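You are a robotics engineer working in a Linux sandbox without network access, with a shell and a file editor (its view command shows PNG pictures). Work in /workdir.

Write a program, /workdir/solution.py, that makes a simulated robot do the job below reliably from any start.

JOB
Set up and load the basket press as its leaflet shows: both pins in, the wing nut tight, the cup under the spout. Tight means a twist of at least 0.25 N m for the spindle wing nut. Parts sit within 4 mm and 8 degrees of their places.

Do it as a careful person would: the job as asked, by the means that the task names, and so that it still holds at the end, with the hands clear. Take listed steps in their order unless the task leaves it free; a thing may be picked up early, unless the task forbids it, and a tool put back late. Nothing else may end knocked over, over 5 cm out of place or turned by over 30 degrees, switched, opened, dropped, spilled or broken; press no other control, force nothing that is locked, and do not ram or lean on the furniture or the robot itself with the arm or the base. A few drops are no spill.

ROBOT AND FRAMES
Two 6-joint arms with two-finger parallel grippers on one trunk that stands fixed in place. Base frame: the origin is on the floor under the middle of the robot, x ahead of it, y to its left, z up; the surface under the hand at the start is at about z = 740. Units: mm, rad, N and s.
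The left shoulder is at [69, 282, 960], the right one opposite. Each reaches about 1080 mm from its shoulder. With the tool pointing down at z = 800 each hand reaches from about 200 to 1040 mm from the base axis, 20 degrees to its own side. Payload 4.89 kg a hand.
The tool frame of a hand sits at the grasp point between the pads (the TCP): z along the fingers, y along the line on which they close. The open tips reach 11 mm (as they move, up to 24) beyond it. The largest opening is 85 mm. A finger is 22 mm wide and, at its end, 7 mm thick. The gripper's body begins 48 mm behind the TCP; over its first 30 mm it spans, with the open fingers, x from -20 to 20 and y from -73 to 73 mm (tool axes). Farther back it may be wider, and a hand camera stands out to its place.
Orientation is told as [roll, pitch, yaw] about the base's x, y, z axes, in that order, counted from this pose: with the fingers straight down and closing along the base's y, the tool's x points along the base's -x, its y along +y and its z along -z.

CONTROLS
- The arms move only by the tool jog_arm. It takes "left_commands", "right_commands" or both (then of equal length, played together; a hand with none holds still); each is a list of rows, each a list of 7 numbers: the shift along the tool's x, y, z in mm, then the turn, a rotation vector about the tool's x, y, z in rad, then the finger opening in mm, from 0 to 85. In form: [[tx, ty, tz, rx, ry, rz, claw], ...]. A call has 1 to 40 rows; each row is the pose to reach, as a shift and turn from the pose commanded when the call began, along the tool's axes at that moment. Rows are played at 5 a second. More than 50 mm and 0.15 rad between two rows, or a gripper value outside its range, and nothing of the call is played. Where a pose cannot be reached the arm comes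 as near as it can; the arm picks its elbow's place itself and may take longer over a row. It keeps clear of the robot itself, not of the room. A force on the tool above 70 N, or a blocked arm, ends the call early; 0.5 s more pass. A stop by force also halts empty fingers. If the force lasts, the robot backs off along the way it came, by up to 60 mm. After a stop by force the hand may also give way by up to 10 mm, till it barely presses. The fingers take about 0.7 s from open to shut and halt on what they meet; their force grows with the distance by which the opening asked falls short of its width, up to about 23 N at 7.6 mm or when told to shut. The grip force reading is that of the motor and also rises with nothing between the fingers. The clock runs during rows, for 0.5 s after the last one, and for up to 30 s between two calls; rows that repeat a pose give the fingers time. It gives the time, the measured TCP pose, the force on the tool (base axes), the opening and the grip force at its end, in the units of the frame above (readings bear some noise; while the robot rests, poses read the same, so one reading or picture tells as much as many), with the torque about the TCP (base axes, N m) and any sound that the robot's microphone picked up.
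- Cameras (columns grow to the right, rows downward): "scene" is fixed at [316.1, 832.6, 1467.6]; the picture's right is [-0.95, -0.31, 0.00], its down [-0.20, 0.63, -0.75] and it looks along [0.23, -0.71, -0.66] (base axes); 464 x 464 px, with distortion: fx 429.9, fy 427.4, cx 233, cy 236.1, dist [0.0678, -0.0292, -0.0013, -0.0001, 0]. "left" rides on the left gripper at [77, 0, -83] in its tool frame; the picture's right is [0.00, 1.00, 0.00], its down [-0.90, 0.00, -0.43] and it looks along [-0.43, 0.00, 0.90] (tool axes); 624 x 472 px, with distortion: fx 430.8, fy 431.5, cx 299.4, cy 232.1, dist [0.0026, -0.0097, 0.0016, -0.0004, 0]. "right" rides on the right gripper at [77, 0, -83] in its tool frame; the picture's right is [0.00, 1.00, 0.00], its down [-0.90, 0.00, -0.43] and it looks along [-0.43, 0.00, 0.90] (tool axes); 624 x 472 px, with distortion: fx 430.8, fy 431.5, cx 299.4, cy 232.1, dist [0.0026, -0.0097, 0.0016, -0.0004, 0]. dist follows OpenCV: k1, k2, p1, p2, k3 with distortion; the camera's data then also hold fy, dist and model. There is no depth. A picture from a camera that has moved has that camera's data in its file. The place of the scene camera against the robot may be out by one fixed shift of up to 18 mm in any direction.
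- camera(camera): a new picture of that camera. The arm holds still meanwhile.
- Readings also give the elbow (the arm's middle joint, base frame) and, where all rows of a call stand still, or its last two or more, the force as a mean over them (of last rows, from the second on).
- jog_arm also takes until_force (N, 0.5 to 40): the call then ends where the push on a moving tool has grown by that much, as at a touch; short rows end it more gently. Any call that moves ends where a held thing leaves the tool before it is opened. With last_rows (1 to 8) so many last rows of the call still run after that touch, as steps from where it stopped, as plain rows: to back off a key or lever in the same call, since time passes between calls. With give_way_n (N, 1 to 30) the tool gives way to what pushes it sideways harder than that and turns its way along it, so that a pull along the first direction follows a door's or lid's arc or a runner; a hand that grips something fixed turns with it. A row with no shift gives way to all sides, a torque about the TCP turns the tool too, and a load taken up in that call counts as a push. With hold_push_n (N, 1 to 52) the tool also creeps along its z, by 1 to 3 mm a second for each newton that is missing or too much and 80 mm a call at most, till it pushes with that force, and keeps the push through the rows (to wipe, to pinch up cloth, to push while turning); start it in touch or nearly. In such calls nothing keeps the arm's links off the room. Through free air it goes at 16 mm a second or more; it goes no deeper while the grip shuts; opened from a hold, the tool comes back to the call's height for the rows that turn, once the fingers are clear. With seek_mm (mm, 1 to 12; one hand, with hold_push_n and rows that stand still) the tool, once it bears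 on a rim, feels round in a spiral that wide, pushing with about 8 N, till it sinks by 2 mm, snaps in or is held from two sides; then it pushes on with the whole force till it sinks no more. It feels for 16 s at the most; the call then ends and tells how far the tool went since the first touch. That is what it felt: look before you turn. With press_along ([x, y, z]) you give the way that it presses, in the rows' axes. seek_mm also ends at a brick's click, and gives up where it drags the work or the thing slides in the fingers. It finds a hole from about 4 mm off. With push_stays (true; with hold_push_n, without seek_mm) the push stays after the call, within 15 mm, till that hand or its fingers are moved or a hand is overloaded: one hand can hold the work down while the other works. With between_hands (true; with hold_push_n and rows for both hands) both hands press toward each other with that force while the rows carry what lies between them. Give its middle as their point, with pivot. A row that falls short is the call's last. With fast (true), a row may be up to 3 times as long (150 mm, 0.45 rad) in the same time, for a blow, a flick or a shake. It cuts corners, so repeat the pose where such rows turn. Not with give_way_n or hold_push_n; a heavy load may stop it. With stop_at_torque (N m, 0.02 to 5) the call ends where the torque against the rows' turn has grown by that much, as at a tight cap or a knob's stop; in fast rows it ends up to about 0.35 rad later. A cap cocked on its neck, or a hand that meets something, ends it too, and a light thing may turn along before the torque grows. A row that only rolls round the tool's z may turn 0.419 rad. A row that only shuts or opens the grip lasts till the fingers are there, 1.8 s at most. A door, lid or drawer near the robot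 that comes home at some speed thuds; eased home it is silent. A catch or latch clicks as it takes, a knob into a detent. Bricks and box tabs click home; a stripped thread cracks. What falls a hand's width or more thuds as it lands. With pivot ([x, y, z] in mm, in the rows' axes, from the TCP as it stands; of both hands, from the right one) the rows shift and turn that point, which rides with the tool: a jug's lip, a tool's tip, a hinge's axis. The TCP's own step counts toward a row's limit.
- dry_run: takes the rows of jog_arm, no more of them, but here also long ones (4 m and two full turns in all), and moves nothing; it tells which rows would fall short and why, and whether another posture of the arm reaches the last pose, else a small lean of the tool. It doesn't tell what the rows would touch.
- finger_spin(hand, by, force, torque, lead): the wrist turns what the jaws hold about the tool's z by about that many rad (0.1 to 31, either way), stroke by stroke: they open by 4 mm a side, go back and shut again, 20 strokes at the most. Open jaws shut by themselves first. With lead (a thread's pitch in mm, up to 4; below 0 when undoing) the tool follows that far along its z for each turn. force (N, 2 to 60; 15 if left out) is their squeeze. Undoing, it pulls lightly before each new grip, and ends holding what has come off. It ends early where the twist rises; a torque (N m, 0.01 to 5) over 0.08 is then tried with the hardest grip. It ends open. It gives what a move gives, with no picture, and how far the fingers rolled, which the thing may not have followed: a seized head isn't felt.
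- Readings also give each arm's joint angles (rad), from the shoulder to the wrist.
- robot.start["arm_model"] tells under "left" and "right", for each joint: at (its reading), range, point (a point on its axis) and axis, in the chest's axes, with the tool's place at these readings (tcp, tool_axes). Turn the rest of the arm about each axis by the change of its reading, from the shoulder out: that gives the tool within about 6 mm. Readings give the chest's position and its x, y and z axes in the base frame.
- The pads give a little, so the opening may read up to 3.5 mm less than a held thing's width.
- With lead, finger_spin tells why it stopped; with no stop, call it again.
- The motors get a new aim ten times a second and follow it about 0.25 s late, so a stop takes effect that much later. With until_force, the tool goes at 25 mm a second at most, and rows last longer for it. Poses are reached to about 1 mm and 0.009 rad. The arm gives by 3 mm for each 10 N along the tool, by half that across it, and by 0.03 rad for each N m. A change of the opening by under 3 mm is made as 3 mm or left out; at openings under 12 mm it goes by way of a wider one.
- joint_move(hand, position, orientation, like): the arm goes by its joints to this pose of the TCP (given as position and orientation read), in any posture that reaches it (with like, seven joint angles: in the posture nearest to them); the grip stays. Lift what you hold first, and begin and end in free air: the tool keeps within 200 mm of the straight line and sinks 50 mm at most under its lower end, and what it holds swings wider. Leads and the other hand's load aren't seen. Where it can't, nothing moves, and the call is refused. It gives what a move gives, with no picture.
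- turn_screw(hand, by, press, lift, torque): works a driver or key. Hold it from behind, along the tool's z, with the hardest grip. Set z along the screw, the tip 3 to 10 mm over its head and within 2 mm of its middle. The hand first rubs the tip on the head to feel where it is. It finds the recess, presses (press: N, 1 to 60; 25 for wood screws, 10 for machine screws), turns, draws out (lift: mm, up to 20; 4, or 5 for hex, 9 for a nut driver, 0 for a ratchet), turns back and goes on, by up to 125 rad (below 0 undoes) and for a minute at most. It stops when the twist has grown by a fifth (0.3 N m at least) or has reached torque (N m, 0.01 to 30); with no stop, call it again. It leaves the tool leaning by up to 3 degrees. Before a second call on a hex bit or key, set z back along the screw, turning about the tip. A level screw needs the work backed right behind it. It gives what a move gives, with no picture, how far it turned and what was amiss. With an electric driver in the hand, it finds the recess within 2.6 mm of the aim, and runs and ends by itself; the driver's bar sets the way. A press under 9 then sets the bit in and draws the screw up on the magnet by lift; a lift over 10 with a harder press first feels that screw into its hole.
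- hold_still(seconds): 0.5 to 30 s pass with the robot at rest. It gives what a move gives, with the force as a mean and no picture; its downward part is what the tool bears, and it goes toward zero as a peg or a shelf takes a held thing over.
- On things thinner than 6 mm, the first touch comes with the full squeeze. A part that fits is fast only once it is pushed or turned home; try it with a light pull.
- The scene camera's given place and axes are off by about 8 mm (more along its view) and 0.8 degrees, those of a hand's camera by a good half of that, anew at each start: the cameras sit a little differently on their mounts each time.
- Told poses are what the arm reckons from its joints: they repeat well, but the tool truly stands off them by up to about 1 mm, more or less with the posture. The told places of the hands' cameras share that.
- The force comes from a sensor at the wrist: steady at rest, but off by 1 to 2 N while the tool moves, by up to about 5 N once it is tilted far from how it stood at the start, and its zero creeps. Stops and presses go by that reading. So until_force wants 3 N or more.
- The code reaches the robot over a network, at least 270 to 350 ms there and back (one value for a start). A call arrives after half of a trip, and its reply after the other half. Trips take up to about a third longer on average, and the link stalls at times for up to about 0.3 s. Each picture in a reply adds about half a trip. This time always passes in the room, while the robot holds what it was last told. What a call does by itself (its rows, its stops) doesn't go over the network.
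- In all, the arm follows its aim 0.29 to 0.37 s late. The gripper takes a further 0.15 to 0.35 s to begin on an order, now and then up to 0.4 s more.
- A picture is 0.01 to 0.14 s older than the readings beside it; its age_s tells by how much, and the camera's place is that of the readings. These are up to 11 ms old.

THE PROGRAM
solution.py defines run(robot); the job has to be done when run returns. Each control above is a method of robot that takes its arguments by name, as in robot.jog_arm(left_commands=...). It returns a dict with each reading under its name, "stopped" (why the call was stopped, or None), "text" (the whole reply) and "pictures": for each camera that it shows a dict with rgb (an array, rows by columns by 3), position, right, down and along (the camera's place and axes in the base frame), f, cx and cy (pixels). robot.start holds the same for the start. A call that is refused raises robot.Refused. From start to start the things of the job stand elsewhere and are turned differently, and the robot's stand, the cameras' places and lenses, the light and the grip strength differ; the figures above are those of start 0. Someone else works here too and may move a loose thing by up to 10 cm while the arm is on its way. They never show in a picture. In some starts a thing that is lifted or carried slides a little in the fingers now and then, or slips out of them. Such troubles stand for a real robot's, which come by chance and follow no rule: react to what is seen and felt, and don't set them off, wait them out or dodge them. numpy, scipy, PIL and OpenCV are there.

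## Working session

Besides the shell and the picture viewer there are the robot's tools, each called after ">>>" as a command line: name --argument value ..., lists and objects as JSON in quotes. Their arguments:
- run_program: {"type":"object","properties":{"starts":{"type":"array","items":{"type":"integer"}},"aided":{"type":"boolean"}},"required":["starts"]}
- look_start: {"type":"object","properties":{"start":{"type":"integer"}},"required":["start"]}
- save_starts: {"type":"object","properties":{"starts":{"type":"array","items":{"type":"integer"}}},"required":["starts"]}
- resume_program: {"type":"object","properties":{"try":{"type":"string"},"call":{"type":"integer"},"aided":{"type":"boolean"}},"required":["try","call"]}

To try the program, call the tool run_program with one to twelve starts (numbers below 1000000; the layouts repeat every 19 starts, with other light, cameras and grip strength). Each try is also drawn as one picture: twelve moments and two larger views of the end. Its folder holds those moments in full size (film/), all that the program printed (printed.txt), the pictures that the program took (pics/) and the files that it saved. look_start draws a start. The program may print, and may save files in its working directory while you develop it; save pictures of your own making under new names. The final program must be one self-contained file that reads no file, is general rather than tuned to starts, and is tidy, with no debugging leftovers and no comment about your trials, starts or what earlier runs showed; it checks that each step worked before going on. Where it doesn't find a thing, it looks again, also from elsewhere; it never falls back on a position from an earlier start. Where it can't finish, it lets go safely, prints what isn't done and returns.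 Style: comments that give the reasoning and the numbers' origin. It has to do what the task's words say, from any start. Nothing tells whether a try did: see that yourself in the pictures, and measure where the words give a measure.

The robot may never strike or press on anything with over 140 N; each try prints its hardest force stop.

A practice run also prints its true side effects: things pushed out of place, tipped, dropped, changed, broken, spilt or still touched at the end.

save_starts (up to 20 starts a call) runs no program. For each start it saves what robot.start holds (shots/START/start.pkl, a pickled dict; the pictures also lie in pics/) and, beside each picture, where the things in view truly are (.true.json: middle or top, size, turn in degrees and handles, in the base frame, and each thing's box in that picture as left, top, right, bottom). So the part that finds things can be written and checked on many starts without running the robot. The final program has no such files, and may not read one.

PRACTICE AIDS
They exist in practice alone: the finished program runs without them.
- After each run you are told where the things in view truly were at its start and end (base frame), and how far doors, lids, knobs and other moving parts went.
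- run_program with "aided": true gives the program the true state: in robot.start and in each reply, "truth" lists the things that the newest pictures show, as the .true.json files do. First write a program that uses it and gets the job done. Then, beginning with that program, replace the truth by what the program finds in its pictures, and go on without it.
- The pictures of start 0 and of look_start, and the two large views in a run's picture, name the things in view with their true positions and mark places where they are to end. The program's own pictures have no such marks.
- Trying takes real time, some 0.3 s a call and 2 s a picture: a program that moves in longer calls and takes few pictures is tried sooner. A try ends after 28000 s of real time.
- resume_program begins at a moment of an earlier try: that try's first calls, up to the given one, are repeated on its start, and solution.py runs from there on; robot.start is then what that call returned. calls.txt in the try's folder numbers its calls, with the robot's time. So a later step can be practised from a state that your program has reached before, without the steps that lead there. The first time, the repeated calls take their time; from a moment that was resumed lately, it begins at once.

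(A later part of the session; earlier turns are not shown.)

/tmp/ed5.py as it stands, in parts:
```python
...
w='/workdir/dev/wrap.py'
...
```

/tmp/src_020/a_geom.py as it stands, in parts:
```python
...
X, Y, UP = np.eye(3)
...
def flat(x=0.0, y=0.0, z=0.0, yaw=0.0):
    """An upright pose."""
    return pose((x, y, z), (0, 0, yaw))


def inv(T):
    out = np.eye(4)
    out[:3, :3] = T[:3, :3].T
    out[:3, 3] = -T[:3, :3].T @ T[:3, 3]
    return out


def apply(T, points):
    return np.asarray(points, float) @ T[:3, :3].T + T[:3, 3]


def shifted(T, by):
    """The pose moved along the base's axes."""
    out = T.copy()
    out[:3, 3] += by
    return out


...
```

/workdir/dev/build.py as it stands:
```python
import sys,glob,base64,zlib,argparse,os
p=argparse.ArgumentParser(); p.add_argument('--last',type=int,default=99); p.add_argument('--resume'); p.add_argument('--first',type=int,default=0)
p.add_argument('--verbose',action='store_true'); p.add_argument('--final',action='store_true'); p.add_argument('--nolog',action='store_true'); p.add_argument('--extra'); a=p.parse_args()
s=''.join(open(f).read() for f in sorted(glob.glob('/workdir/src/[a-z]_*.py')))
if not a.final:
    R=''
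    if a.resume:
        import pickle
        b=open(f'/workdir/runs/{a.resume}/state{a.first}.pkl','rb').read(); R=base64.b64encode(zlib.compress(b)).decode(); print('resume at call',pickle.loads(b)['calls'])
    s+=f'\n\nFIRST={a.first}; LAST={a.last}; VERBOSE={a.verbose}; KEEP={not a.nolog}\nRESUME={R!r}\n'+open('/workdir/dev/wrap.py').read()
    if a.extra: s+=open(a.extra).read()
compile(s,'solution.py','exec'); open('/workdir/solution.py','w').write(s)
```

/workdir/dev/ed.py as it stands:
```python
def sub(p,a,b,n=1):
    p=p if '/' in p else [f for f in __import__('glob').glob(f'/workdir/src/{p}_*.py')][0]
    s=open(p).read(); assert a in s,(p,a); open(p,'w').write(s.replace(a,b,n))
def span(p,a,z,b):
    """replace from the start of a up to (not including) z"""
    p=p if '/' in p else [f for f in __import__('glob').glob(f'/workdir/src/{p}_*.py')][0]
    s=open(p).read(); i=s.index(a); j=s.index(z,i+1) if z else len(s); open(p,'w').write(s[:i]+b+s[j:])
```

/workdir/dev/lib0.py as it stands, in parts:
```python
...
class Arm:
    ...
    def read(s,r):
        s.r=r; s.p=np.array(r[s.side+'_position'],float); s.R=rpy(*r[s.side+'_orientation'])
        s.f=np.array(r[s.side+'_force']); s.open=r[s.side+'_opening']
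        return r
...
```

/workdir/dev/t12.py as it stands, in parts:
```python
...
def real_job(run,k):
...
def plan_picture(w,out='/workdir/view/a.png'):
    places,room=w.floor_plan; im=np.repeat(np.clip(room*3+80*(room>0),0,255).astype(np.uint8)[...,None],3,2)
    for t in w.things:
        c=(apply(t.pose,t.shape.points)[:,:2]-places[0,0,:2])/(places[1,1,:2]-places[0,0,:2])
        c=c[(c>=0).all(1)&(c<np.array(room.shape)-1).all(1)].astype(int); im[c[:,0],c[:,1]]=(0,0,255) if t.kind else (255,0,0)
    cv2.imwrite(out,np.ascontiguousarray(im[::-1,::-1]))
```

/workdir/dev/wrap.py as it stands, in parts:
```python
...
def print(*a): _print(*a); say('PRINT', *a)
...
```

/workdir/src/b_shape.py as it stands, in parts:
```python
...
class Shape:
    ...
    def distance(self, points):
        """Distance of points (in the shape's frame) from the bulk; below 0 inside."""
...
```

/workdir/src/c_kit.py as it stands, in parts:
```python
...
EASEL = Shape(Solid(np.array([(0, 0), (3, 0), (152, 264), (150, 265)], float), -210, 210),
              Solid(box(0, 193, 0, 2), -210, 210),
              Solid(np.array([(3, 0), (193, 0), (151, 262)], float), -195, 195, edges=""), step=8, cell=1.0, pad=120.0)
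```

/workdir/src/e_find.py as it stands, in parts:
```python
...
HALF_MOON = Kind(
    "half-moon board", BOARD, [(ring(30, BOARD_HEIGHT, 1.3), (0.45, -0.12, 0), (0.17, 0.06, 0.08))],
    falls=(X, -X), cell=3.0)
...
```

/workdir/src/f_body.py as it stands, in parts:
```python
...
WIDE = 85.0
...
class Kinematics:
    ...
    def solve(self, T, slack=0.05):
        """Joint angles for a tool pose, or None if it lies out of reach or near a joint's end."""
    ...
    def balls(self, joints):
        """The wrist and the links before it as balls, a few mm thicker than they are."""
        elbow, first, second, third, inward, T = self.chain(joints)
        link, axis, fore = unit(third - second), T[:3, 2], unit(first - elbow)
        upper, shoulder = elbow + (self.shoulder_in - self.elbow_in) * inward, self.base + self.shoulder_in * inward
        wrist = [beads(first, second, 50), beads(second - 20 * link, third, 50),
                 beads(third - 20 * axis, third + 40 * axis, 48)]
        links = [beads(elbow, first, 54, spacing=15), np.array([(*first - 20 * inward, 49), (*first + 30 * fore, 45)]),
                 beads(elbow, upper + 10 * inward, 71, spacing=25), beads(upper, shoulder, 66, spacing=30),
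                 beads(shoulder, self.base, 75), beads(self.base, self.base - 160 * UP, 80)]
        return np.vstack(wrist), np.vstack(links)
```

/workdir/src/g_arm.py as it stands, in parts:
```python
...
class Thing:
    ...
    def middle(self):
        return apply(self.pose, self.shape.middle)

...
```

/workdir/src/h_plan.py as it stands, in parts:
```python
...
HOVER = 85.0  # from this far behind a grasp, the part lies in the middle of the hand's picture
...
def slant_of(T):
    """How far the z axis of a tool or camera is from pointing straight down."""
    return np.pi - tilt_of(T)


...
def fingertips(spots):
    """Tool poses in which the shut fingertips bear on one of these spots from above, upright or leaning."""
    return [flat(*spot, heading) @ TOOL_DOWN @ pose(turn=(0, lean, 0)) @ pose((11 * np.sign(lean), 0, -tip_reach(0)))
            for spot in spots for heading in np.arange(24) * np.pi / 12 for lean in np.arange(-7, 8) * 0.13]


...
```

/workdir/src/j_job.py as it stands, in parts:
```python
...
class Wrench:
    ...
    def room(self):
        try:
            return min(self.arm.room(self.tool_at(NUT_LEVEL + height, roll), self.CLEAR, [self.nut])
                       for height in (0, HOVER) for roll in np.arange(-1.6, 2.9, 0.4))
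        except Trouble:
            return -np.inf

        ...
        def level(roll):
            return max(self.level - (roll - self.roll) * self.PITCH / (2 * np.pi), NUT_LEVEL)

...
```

```bash
cd /workdir; cat dev/t9.py | head -60; cat dev/t12.py; cat dev/leant.py; python dev/leant.py 024; grep -v "\] fit\|\] find" runs/024_start78/trace.txt | cut -c1-220 | head -40
```

```text
exec(open('/workdir/dev/L.py').read())
KS={'silver-hooped basket half':SILVER_HALF,'black-hooped basket half':BLACK_HALF,
'mash bag':MASH_BAG,'half-moon board':HALF_MOON,'thrust plate':THRUST_PLATE,
'spindle wing nut':WING_NUT,'must cup':MUST_CUP,'basket pin':BASKET_PIN,'pin block':PIN_HOLDER,'press block':PRESS_BLOCK}
class RR: pass
def make(n):
    views,lens,truth,P=calibrated_survey(n); P[2,3]=740
    r=RR(); r.start=pickle.load(open(f'/workdir/shots/{n}/start.pkl','rb'))
    w=World(740.); w.unseen=0; w.press=Thing(PRESS,P); w.things=[w.press]
    for t in truth:
        if 'leaflet' in t['name']: w.things.append(Thing(EASEL,flat(*t['centre'][:2],740,np.radians(t['yaw']+90))@EASEL_REST,margin=3))
        elif t['name'] in KS:
            T=true_pose(t)
            if t['name']=='basket pin': T[2,3]=747
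            w.things.append(Thing(KS[t['name']].shape,T,KS[t['name']]))
    arms=[Arm(r,s,w) for s in('left','right')]; arms[0].other,arms[1].other=arms[1],arms[0]
    return w,arms
if __name__=='__main__':
  for n in map(int,sys.argv[1:]):
    w,arms=make(n); P=w.press.pose; line=f'{n}:'; t0=time.time()
    for pl in leaflet():
        c=[(direct_move(arms,t,[P@v for v in pl.variants],pl),t) for t in w.things if t.kind is pl.kind and not t.place]
        (cost,ch),t=min(c,key=lambda x:x[0][0])
        t.place=pl
        if ch:
            lean=np.degrees(np.arccos(-(t.pose@ch[1].tool)[2,2]))
            line+=f" {pl.name.split()[-1][:3]}:{ch[0].side[0]}{cost:.1f}/{lean:.0f}"
        else: line+=f" {pl.name.split()[-1].upper()}:NONE"
        t.pose=ch[2] if ch else P@pl.pose
    print(line,round(time.time()-t0),flush=True)
_s=open("/workdir/dev/t11.py").read(); exec(_s[:_s.rindex("if __na"+"me__")])
def real_job(run,k):
    S=pickle.load(open(f'/workdir/runs/{run}/state{k}.pkl','rb')); s,L=pickle.load(open(f'/workdir/runs/{run}/log.pkl','rb'))
    r=_R(); r.start=s; job=Job(r); kinds=list(STOCK); w=job.world; w.table=S['table']; w.unseen=0; w.things=[]
    for kk,T,m,p in S['things']:
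        t=Thing(PRESS if kk=='P' else EASEL if kk=='E' else kinds[kk].shape,T,None if isinstance(kk,str) else kinds[kk],m)
        if p is not None: t.place=job.places[p]; job.places[p].thing=t; t.place.done=True
        w.things.append(t)
    w.press=w.things[0]; w.floor_plan=S['plan']
    for a,(l,mount) in zip(job.arms,S['lens']): vars(a.lens).update(l); a.mount=mount
    return job
def plan_picture(w,out='/workdir/view/a.png'):
    places,room=w.floor_plan; im=np.repeat(np.clip(room*3+80*(room>0),0,255).astype(np.uint8)[...,None],3,2)
    for t in w.things:
        c=(apply(t.pose,t.shape.points)[:,:2]-places[0,0,:2])/(places[1,1,:2]-places[0,0,:2])
        c=c[(c>=0).all(1)&(c<np.array(room.shape)-1).all(1)].astype(int); im[c[:,0],c[:,1]]=(0,0,255) if t.kind else (255,0,0)
    cv2.imwrite(out,np.ascontiguousarray(im[::-1,::-1]))
exec(open('/workdir/dev/L.py').read())
for pat in sys.argv[1:]:
  for run in sorted(glob.glob(f'/workdir/runs/{pat}*')):
    if not os.path.exists(run+'/log.pkl'): continue
    s,L=pickle.load(open(run+'/log.pkl','rb'))
    if 'left' not in s.get('arm_model',{}): continue
    st=sorted(glob.glob(run+'/state*.pkl'))
    if not st: continue
    S=pickle.load(open(st[0],'rb')); E=[T for k,T,m,p in S['things'] if k=='E']
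    r=_R(); r.start=s; w=World(740.); arms={k:Arm(r,k,w) for k in('left','right')}
    hard=None; least=(99,)
    for i,(n,k,rep) in enumerate(L,1):
        if not rep or n=='camera': continue
        ks=[f'{a} {rep[a]}' for a in rep if 'leant' in a or 'thud' in a or 'sound' in a or 'heard' in a or ('hardest' in a and rep[a]!=hard)]
        hard=rep.get('hardest press of base, trunk or arm so far')
        a=arms['left' if 'left_commands' in k else 'right']; a.note(rep); b=np.vstack(a.kinematics.balls(a.joints))
        d=np.min([EASEL.distance(apply(inv(T),b[:,:3]))-b[:,3] for T in E],0); j=d.argmin()
        if d[j]<least[0]: least=(round(float(d[j]),1),i,int(b[j,3]))
        if ks: print('  ',run[-11:],i,ks,a.side,a.told[:3,3],a.joints,'ball',b[j],round(d[j],1))
    print(run[-11:],'least',least)
024_start78 least (1.3, 8, 71)
[271 717s] ===== 7 front board real 2s
[271 717s] choose front board: drag at [1045. 38. 747.] left [-141.42 141.42 0. ] (1.2s)
[276 740s] see_again [1046.36 37.92 746.88] ERR [-0.6 -1.1 -0.1] TRUE [1047.0, 39.0, 747.0] yaw -94.0 tilt 0 (0.1s)
[278 748s] jog_arm left 19 {'until_force': 4} [1023.5 69.5 777.9] F [0. 0.8 1.3] T [-0.06 0.01 -0.1 ] op 0.0 25.2 stopped in row 19 (left hand): the force on the tool changed by as muc
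[280 758s] slide left shift [-141.42 141.42 0. ] lean 45 (0.1s)
[286 773s] see_again [903.8 178.4 746.88] ERR [-1.2 -0.6 -0.1] TRUE [905.0, 179.0, 747.0] yaw -94.0 tilt 0 (0.1s)
[286 773s] see_again [1029.21 177.62 750.88] ERR [-0.8 -0.4 -0.1] TRUE [1030.0, 178.0, 751.0] yaw 34.0 tilt 0 (0.1s)
[286 773s] see_again [684.65 254.29 750.87] ERR [-95.4 69.3 -2.1] TRUE [780.0, 185.0, 753.0] yaw -28.0 tilt 0 (0.1s)
[286 773s] see_again [779.17 184.55 752.59] ERR [-0.8 -0.4 -0.4] TRUE [780.0, 185.0, 753.0] yaw -28.0 tilt 0 (0.1s)
[286 773s] see_again [729.98 84.83 752.6 ] ERR [-0. -0.2 -0.4] TRUE [730.0, 85.0, 753.0] yaw -137.0 tilt 0 (0.1s)
[286 773s] review [904.66 178.14 746.88] (0.8s)
[291 794s] measure back board [ 0.1 -1.47 0.26] [-0.11 -0.16 -1. ] err 1.9mm 1.0deg ERR [-0.2 -0.6 -0.3] TRUE [739.0, -58.0, 865.0] yaw 89.0 tilt 0 (1.3s)
[291 794s] choose front board: move_over at [904. 178. 747.] left w48 cost 0.00 lean 0 G [ 25. -22. 23.57] [127.28 127.28 0. ] (2.2s)
[294 812s] see_again [904.3 178.03 746.88] ERR [-0.7 -1. -0.1] TRUE [905.0, 179.0, 747.0] yaw -94.0 tilt 0 (0.0s)
[299 822s] see_hold [904.73 177.87 835.69] slide [-0.13 0.26 0.36] [-0.15 -0.51 -0.96] ERR [-0.3 -1.1 -1.3] TRUE [905.0, 179.0, 837.0] yaw -94.0 tilt 0 (0.1s)
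[299 822s] take opening 47.6 squeeze 31.1 force [ 0.8 0.1 -0.9] (0.7s)
[301 829s] see_hold [889.97 140.97 828.02] slide [-1.03 0.63 -0.31] [-0.26 -0.56 -1.44] ERR [-0. -1. 0.] TRUE [890.0, 142.0, 828.0] yaw 90.0 tilt 0 (0.1s)
[303 836s] jog_arm left 9 {'until_force': 4} [891.7 163.5 761.8] F [-0.2 0.4 0.7] T [-0.03 0. -0.01] op 47.6 30.9 stopped in row 9 (left hand): the force on the tool changed by as much
[303 836s] touch_down 0.37 force [-0.2 0.4 0.7] (0.0s)
[310 860s] measure back board [ 0.09 -1.49 -0.05] [-0.14 -0.31 -0.99] err 1.9mm 1.0deg ERR [-0.2 -0.6 -0.5] TRUE [739.0, -58.0, 865.0] yaw 89.0 tilt 0 (1.1s)
[310 860s] choose front board: bring at [890. 140. 747.] left w48 cost 0.40 lean 0 G [25. 26. 23.57] [127.28 127.28 0. ] (0.2s)
[313 876s] see_again [889.52 140.06 746.88] ERR [-0.5 -0.9 -0.1] TRUE [890.0, 141.0, 747.0] yaw 89.0 tilt 0 (0.0s)
[318 886s] see_hold [888.42 140.92 836.21] slide [-1.07 1.11 0.44] [-0.08 0.75 0.49] ERR [-0.6 -1.1 -0.8] TRUE [889.0, 142.0, 837.0] yaw 89.0 tilt 0 (0.1s)
[318 886s] take opening 47.3 squeeze 30.7 force [ 0.6 0.3 -0.9] (0.5s)
[320 894s] see_hold [791.18 -61.52 959.91] slide [0.08 1.28 1.21] [0.29 0.15 0.48] ERR [-0.8 -1.5 -1.1] TRUE [792.0, -60.0, 961.0] yaw -91.0 tilt 0 (0.1s)
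[323 900s] see_hold [790.43 -61.42 890.26] slide [0.28 0.7 1.4 ] [0.31 0.3 0.94] ERR [-0.6 -1.4 -0.7] TRUE [791.0, -60.0, 891.0] yaw -91.0 tilt 0 (0.1s)
[325 903s] seat front board True (0.0s)
[329 908s] measure front board [1.22 0. 0.07] [-0.02 0.02 -3.71] err 2.0mm 3.7deg ERR [-0.9 -0.2 -0.6] TRUE [792.0, -62.0, 865.0] yaw -94.0 tilt 0 (0.6s)
[329 908s] sits front board True (0.6s)
[330 911s] ===== 8 first block real 162s
[330 911s] choose first block: bring at [779. 185. 753.] left w73.4 cost 0.07 lean 12 G [ 0. -0.14 25.24] [-120.95 -120.95 -12.71] (0.5s)
[332 914s] see_again [779.39 184.55 752.59] ERR [-0.6 -0.4 -0.4] TRUE [780.0, 185.0, 753.0] yaw -28.0 tilt 0 (0.0s)
[337 925s] see_hold [779.55 185.06 842.13] slide [-0.11 0.7 0.28] [ 0.15 0.52 -0.26] ERR [-0.5 -0.9 0.1] TRUE [780.0, 186.0, 842.0] yaw -29.0 tilt 0 (0.1s)
[337 925s] take opening 74.1 squeeze 30.4 force [ 0.5 0.6 -1.4] (0.2s)
[339 930s] see_hold [765.36 -78.98 968.11] slide [-0.85 0.34 -0.41] [ 0.34 -0.45 -0.25] ERR [-0.6 -1. 0.1] TRUE [766.0, -78.0, 968.0] yaw 90.0 tilt 0 (0.1s)
[342 936s] see_hold [764.57 -80.79 896.01] slide [-0.52 0.06 -0.14] [ 0.35 -0.35 -0.18] ERR [-0.4 -0.8 0. ] TRUE [765.0, -80.0, 896.0] yaw 90.0 tilt 0 (0.1s)
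[344 940s] jog_arm left 8 {'until_force': 4} [766.2 -78.9 895.5] F [0.2 0.5 1. ] T [-0.03 0.06 -0.02] op 74.1 30.4 stopped in row 8 (left hand): the force on the tool changed by as much
[344 940s] touch_down 0.52 force [0.2 0.5 1. ] (0.0s)
[344 940s] seat first block True (0.0s)
[348 946s] measure first block [-0.72 0.35 3.28] [1.18 1.68 0.03] err 3.3mm 2.1deg ERR [-0.3 -0.6 2.7] TRUE [765.0, -80.0, 885.0] yaw 90.0 tilt 0 (0.2s)
```

```bash
cd /workdir; cat > /tmp/x1.py <<'EOF'
_s=open("/workdir/dev/t12.py").read(); exec(_s)
job=real_job('020_start78',7); w=job.world
print([(t.kind.name if t.kind else 'E/P',t.middle.round()) for t in w.things if not t.place])
th=[t for t in w.things if t.kind is HALF_MOON and not t.place][0]
top=apply(th.pose,th.shape.corners)[:,2].max()
spots = th.middle + [(0, 0, 0), *(30 * level(k * np.pi / 6) for k in range(12))]
spots = spots[(th.shape.distance(apply(inv(th.pose), spots)) < -4) | (np.arange(13) == 0)]
res=[]
for T in fingertips([(x,y,top) for x,y,_ in spots]):
    for arm in job.arms:
        r=[arm.room(shifted(T,h*UP),0,[th]) for h in (0,35,70)]
        if min(r)>-30: res.append((min(r),r,arm.room(T@flat(z=-HOVER),WIDE),arm.side,T))
res.sort(key=lambda r:-r[0])
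E=[t for t in w.things if t.shape is EASEL]
for side in ('left','right'):
  for r in [r for r in res if r[3]==side][:6]:
    arm=job.arms[r[3]=='right']; j=arm.kinematics.solve(r[4]); b=np.vstack(arm.kinematics.balls(j))
    d=np.min([EASEL.distance(apply(inv(e.pose),b[:,:3]))-b[:,3] for e in E],0)
    print(np.round(r[1],1),round(r[2],1),r[3],np.degrees(slant_of(r[4])).round(),j,b[d.argmin()],d.min().round(1))
plan_picture(w)
EOF
python /tmp/x1.py
```

```text
[('E/P', array([791., -61., 838.])), ('E/P', array([828., 560., 873.])), ('E/P', array([538., -57., 873.])), ('E/P', array([ 525., -850.,  873.])), ('half-moon board', array([1045.,   38.,  747.])), ('thrust plate', array([1029.,  177.,  751.])), ('wing nut', array([597., 312., 751.])), ('cup', array([ 754., -425.,  761.])), ('pin block', array([685., 255., 751.])), ('press block', array([779., 184., 753.])), ('press block', array([730.,  84., 753.]))]
[-1.2 16.8 33.2] 40.0 left 45.0 [ 0.21  1.37  0.63  2.78  1.54 -0.03] [ 435.85  187.03 1043.47   71.  ] 1.8
[-3.3 15.6 27.8] 40.0 left 52.0 [ 0.21  1.38  0.7   2.99  1.53 -0.03] [ 436.89  187.42 1039.81   71.  ] -0.3
[-4.2 -0.8  4. ] 14.4 left 37.0 [ 0.17  1.4   0.48  2.5   1.36 -0.29] [ 447.47  203.17 1033.19   71.  ] -1.2
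[-4.2 -0.8  4. ] 14.4 left 37.0 [0.17 1.4  0.48 2.5  1.36 2.86] [ 447.47  203.17 1033.19   71.  ] -1.2
[-6.5  7.4 23.7] 40.0 left 45.0 [0.27 1.42 0.53 2.71 1.76 0.19] [ 425.59  165.95 1025.68   71.  ] -3.5
[-7.2  6.9 15.7] 33.8 left 52.0 [0.28 1.42 0.6  2.92 1.79 0.17] [ 424.2   163.01 1021.84   71.  ] -4.2
```

View /workdir/view/a.png

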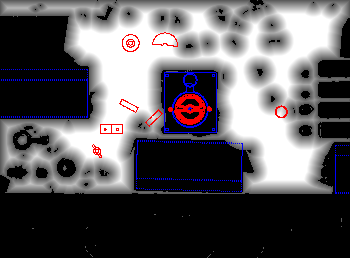

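```bash
cd /workdir; cat > /tmp/e1.py <<'EOF'
exec(open('/workdir/dev/ed.py').read())
sub('f','upper + 10 * inward, 71,','upper + 10 * inward, 67,')
EOF
python /tmp/e1.py; python dev/build.py; python dev/t10.py 2 5; cat dev/ends.py; cat dev/drops.py | head -30
```

```text
2: hal:l0.2/36 hal:r0.2/36 pin:l0.6/27 pin:l0.2/0>r0.8/34 bag:r0.0/12 bag:r0.1/0 boa:rdrag[-35. -20.   0.]>r0.5/12 boa:ldrag[-141.  141.    0.]>l0.7/0>l0.3/12 blo:l0.2/12 blo:l0.6/12 pla:l1.8/36 nut:l0.4/12 cup:r0.1/5 26
5: hal:l0.2/36 hal:l0.2/36 pin:r0.6/27 pin:STUCK[ 925. -478.  747.] bag:r0.0/24 bag:l0.0/12 boa:r0.2/12 boa:r0.2/12 blo:r0.2/12 blo:r0.2/0 pla:r1.4/24 nut:r0.4/12 cup:r0.2/12 11
# true end errors of the parts, from aided logs
import pickle,glob,sys,re,numpy as np
def ends(run):
    tr=open(run+'/trace.txt').read()
    m=re.findall(r'calibrate \d+ sup \S+ \[\s*(\S+)\s+(\S+)\s+\S+\s*\] \[\s*\S+\s+\S+\s+(\S+?)\s*\]',tr)
    if not m: return None
    px,py,yaw=map(float,m[-1]); px,py=round(px/5)*5,round(py/5)*5; yaw=round(yaw/90)*90
    start,log=pickle.load(open(run+'/log.pkl','rb')); last={}
    c,s=np.cos(np.radians(yaw)),np.sin(np.radians(yaw))
    for name,k,rep in log:
        if name!='camera': continue
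        for t in rep.get('truth') or []:
            d=np.array(t['centre'])-(px,py,0); d=np.array([c*d[0]+s*d[1],-s*d[0]+c*d[1],d[2]])
            for key,z in(('mash bag',832),('half-moon',865)):
                if key in t['name'] and abs(d[2]-z)<4 and np.hypot(*d[:2])<45:
                    sg=np.sign(d[0]); last[key,sg]=(sg*d[0]-26,sg*d[1],(t['yaw']-yaw+90+90)%180-90,d[2]-z,t['tilt'])
    return last
if __name__=='__main__':
    A={}
    for pat in sys.argv[1:]:
        for run in sorted(glob.glob(f'/workdir/runs/{pat}*')):
            try: e=ends(run)
            except Exception as x: continue
            if e:
                print(run[-11:],' | '.join(f"{k[0][:4]}{'+' if k[1]>0 else '-'} {v[0]:3.0f} {v[1]:3.0f} {v[2]:3.0f}deg" for k,v in sorted(e.items(),reverse=True)))
                for k,v in e.items(): A.setdefault(k,[]).append(v)
    for k,v in A.items(): print(k,np.mean(v,0).round(1),np.std(v,0).round(1))
# per drop: grasp, true pose in the hand just before, true pose after (in the place's frame)
import glob,sys,re,numpy as np
num=lambda s:np.array(list(map(float,s.split())))
A={}
for pat in sys.argv[1:]:
  for run in sorted(glob.glob(f'/workdir/runs/{pat}*')):
    try: tr=open(run+'/trace.txt').read()
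    except: continue
    m=re.findall(r'calibrate \d+ sup \S+ \[\s*(\S+)\s+(\S+)\s+\S+\s*\] \[\s*\S+\s+\S+\s+(\S+?)\s*\]',tr)
    if not m: continue
    px,py,yaw=map(float,m[-1]); px,py=round(px/5)*5,round(py/5)*5; yaw=round(yaw/90)*90
    G=H=None
    for l in tr.splitlines():
        if ' choose ' in l and ' G ' in l:
            G=num(re.search(r'G \[([^\]]*)\]',l)[1]); lean=re.search(r'lean (\d+)',l)[1]; H=None
        t=re.search(r'TRUE \[(\S+), (\S+), (\S+)\] yaw (\S+) tilt (\S+)',l)
        if t:
            x,y,z,a,tl=map(float,t.groups()); sg=np.sign(x-px); P=np.array([sg*(x-px)-26,sg*(y-py),(a-yaw+180)%180-90,tl])
            if 'see_hold' in l: H=P
            if ' measure ' in l and ('bag' in l or 'board' in l) and H is not None and abs(H[0])<8:
                s=np.sign(G[1]); key='bag' if 'bag' in l else 'board'; f=np.array([1,s,s,1])
                M=re.search(r'measure \D+ \[([^\]]*)\] \[([^\]]*)\]',l); mt,mr=num(M[1]),num(M[2])
                mid=np.array([mt[0],mt[1]+25.3*np.radians(mr[2]),mr[2]])
                print(run[-11:],key,'back ' if 'back' in l else 'front',f'G {G[1]:5.1f} lean {lean:>2} hand',H*f,'end',(P*f)[:3],'seen',(mid*f[:3]).round(1))
                A.setdefault(key,[]).append(np.r_[H*f,(P*f)[:3],((P-H)*f)[:3],(mid-P[:3])*f[:3]]); H=None
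np.set_printoptions(precision=1,suppress=True,linewidth=200)
for k,v in A.items(): print(k,'hand(4) end(3) change(3) seen-true(3)\n',np.mean(v,0),'\n',np.std(v,0))
```

>>> run_program --starts '[96]'

```text
start 96: the program ran to its end; ended at 1042 s after 414 calls; force stops 0; side effects: none; picture: runs/025_start96/film.png
truly, at the start (base frame, mm): black-hooped basket half middle [704.0, 279.0, 776.0], turned 89.0 degrees; silver-hooped basket half middle [556.0, 144.0, 776.0], turned 165.0 degrees; basket pin middle [751.0, -79.0, 747.0], turned -137.0 degrees; mash bag middle [396.0, 89.0, 766.0], turned -62.0 degrees; half-moon board middle [418.0, -214.0, 747.0], turned 25.0 degrees; press block middle [477.0, -407.0, 753.0], turned -108.0 degrees; basket pin middle [658.0, -322.0, 747.0], turned 145.0 degrees; mash bag middle [530.0, 275.0, 766.0], turned -73.0 degrees; half-moon board middle [407.0, -66.0, 747.0], turned 39.0 degrees; press block middle [404.0, -294.0, 753.0], turned -82.0 degrees; thrust plate middle [588.0, -310.0, 751.0], turned -2.0 degrees; must cup middle [385.0, 268.0, 761.0], turned -30.0 degrees; spindle wing nut middle [803.0, -351.0, 752.0], turned 42.0 degrees; press leaflet middle [879.0, -40.0, 873.0], turned -90.0 degrees; pin block middle [715.0, -355.0, 751.0], turned -90.0 degrees; star nut middle [639.0, 425.0, 750.0], turned -90.0 degrees
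truly, at the end (base frame, mm): black-hooped basket half middle [661.0, -40.0, 842.0], turned -90.0 degrees; silver-hooped basket half middle [608.0, -40.0, 842.0], turned 89.0 degrees; basket pin middle [635.0, 37.0, 860.0], turned -62.0 degrees; half-moon board middle [660.0, -39.0, 865.0], turned -89.0 degrees; press block middle [635.0, -60.0, 885.0], turned -90.0 degrees; basket pin middle [634.0, -117.0, 860.0], turned -164.0 degrees; half-moon board middle [609.0, -38.0, 865.0], turned 90.0 degrees; press block middle [635.0, -20.0, 885.0], turned -89.0 degrees; thrust plate middle [636.0, -41.0, 909.0], turned -3.0 degrees; must cup middle [518.0, -38.0, 769.0], turned -134.0 degrees; spindle wing nut middle [635.0, -40.0, 932.0], turned -31.0 degrees; siphon leaflet middle [571.0, -660.0, 873.0], turned 90.0 degrees
second pin: the pin needs another grasp
second pin: the pin is not between the pads
The press is set up and loaded.
```

```bash
cd /workdir; grep -v "\] fit\|\] find" runs/025_start96/trace.txt | cut -c1-200 | sed -n '/===== 3/,/===== 4/p'; python dev/leant.py 025; tail -1 runs/025_start96/trace.txt
```

```text
[113 330s] ===== 3 second pin real 306s
[113 330s] choose second pin: move_over at [750. -80. 747.] right w5.8 cost 0.96 lean 17 G [-23.43 -4.75 -10.96] [-10.2 101.62 8.26] (3.1s)
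[117 344s] see_again [750.56 -79.96 746.92] (0.1s)
[122 355s] see_hold [750.43 -79.92 836.55] slide [ 0.14 -0.1 0.13] [-0.27 0.39 -0.04] (0.1s)
[122 355s] take opening 5.7 squeeze 39.3 force [-0.1 -0.4 -0.2] (0.5s)
[124 361s] see_hold [527.25 139.68 825.63] slide [1.54 0.11 1.37] [-0.26 1.02 -0.15] (0.1s)
[126 368s] jog_arm right 9 {'until_force': 4} [528.5 135.1 770.9] F [ 0.1 -0.7 0.3] T [ 0.1 0.02 -0.01] op 5.7 39.3 stopped in row 9 (right hand): the force on the tool changed by as muc
[126 368s] touch_down -0.95 force [ 0.1 -0.7 0.3] (0.0s)
[128 372s] choose second pin: bring at [530. 140. 747.] left w14 cost 0.18 lean 20 G [-21.49 0. 14.33] [147.45 0. 103.24] (0.6s)
[133 391s] see_again [530.39 139.74 747.15] (0.1s)
[133 391s] PRINT second pin: the pin needs another grasp
[133 391s] choose second pin: bring at [530. 140. 747.] left w14 cost 0.05 lean 10 G [-20.76 0. 11.97] [137.89 0. 115.7 ] (0.7s)
[137 398s] see_again [530.42 139.04 746.84] (0.1s)
[142 409s] PRINT second pin: the pin is not between the pads
[148 424s] see_again [530.16 274.99 766.14] (0.1s)
[148 424s] see_again [395.64 89.21 766.14] (0.1s)
[148 424s] see_again [406.92 -65.4 747.14] (0.1s)
[148 424s] see_again [384.4 267.29 760.89] (0.1s)
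[154 441s] examine pin [548.61 203.9 747.04] missing 0 last [553.83 199.01 747.04] [ 35.36 84.87 -35.36] (0.9s)
[154 441s] review [530.42 139.04 746.84] (3.5s)
[154 441s] choose second pin: bring at [549. 204. 747.] left w14 cost 0.33 lean 27 G [-21.52 0. 16.07] [153.48 0. 94.05] (0.6s)
[158 451s] see_again [549.26 204.43 746.95] (0.1s)
[163 461s] see_hold [549.39 204.78 836.36] slide [ 1.15 -0.46 0.61] [ 0.07 -1.73 -0.61] (0.1s)
[163 461s] take opening 14.0 squeeze 41.2 force [ 0.8 1.4 -0.8] (0.3s)
[165 467s] see_hold [633.65 36.97 973.56] slide [-2.94 -0.05 2.72] [-1.13 -2.42 -0.42] (0.1s)
[165 467s] measure black-hooped half [-0.16 -0.07 -0.02] [-0.04 0.02 -0.13] err 0.2mm 0.1deg (0.3s)
[165 467s] measure silver-hooped half [ 0.8 -0.21 0.06] [ 0.02 -0.1 -0.36] err 0.8mm 0.4deg (0.3s)
[168 474s] see_hold [634.72 36.68 897.27] slide [-2.98 -0.13 2.67] [-1.06 -2.5 -0.22] (0.1s)
[168 474s] measure black-hooped half [-0.01 -0.01 0.1 ] [-0.01 -0. -0.14] err 0.1mm 0.1deg (0.3s)
[168 474s] measure silver-hooped half [ 0.76 -0.03 0.09] [ 0.07 -0.07 -0.39] err 0.8mm 0.4deg (0.4s)
[170 484s] jog_arm left 35 {'until_force': 7} [651. 53.4 882.2] F [-0.4 0.5 1.9] T [-0.08 0.01 0.1 ] op 14.0 41.0 stopped in row 35 (left hand): the force on the tool changed by as muc
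[170 484s] thread_pin True left -4.1 force [-0.4 0.5 1.9] (0.0s)
[170 484s] seat second pin True (0.0s)
[174 491s] measure second pin [ 0.4 0.42 -0.14] [ -0.02 -0.02 -135. ] err 0.6mm 0.0deg (0.2s)
[174 491s] sits second pin True (0.2s)
[175 492s] ===== 4 back mash bag real 437s
025_start96 least (19.7, 99, 54)
[414 1042s] end, real 924s cpu 110s
```

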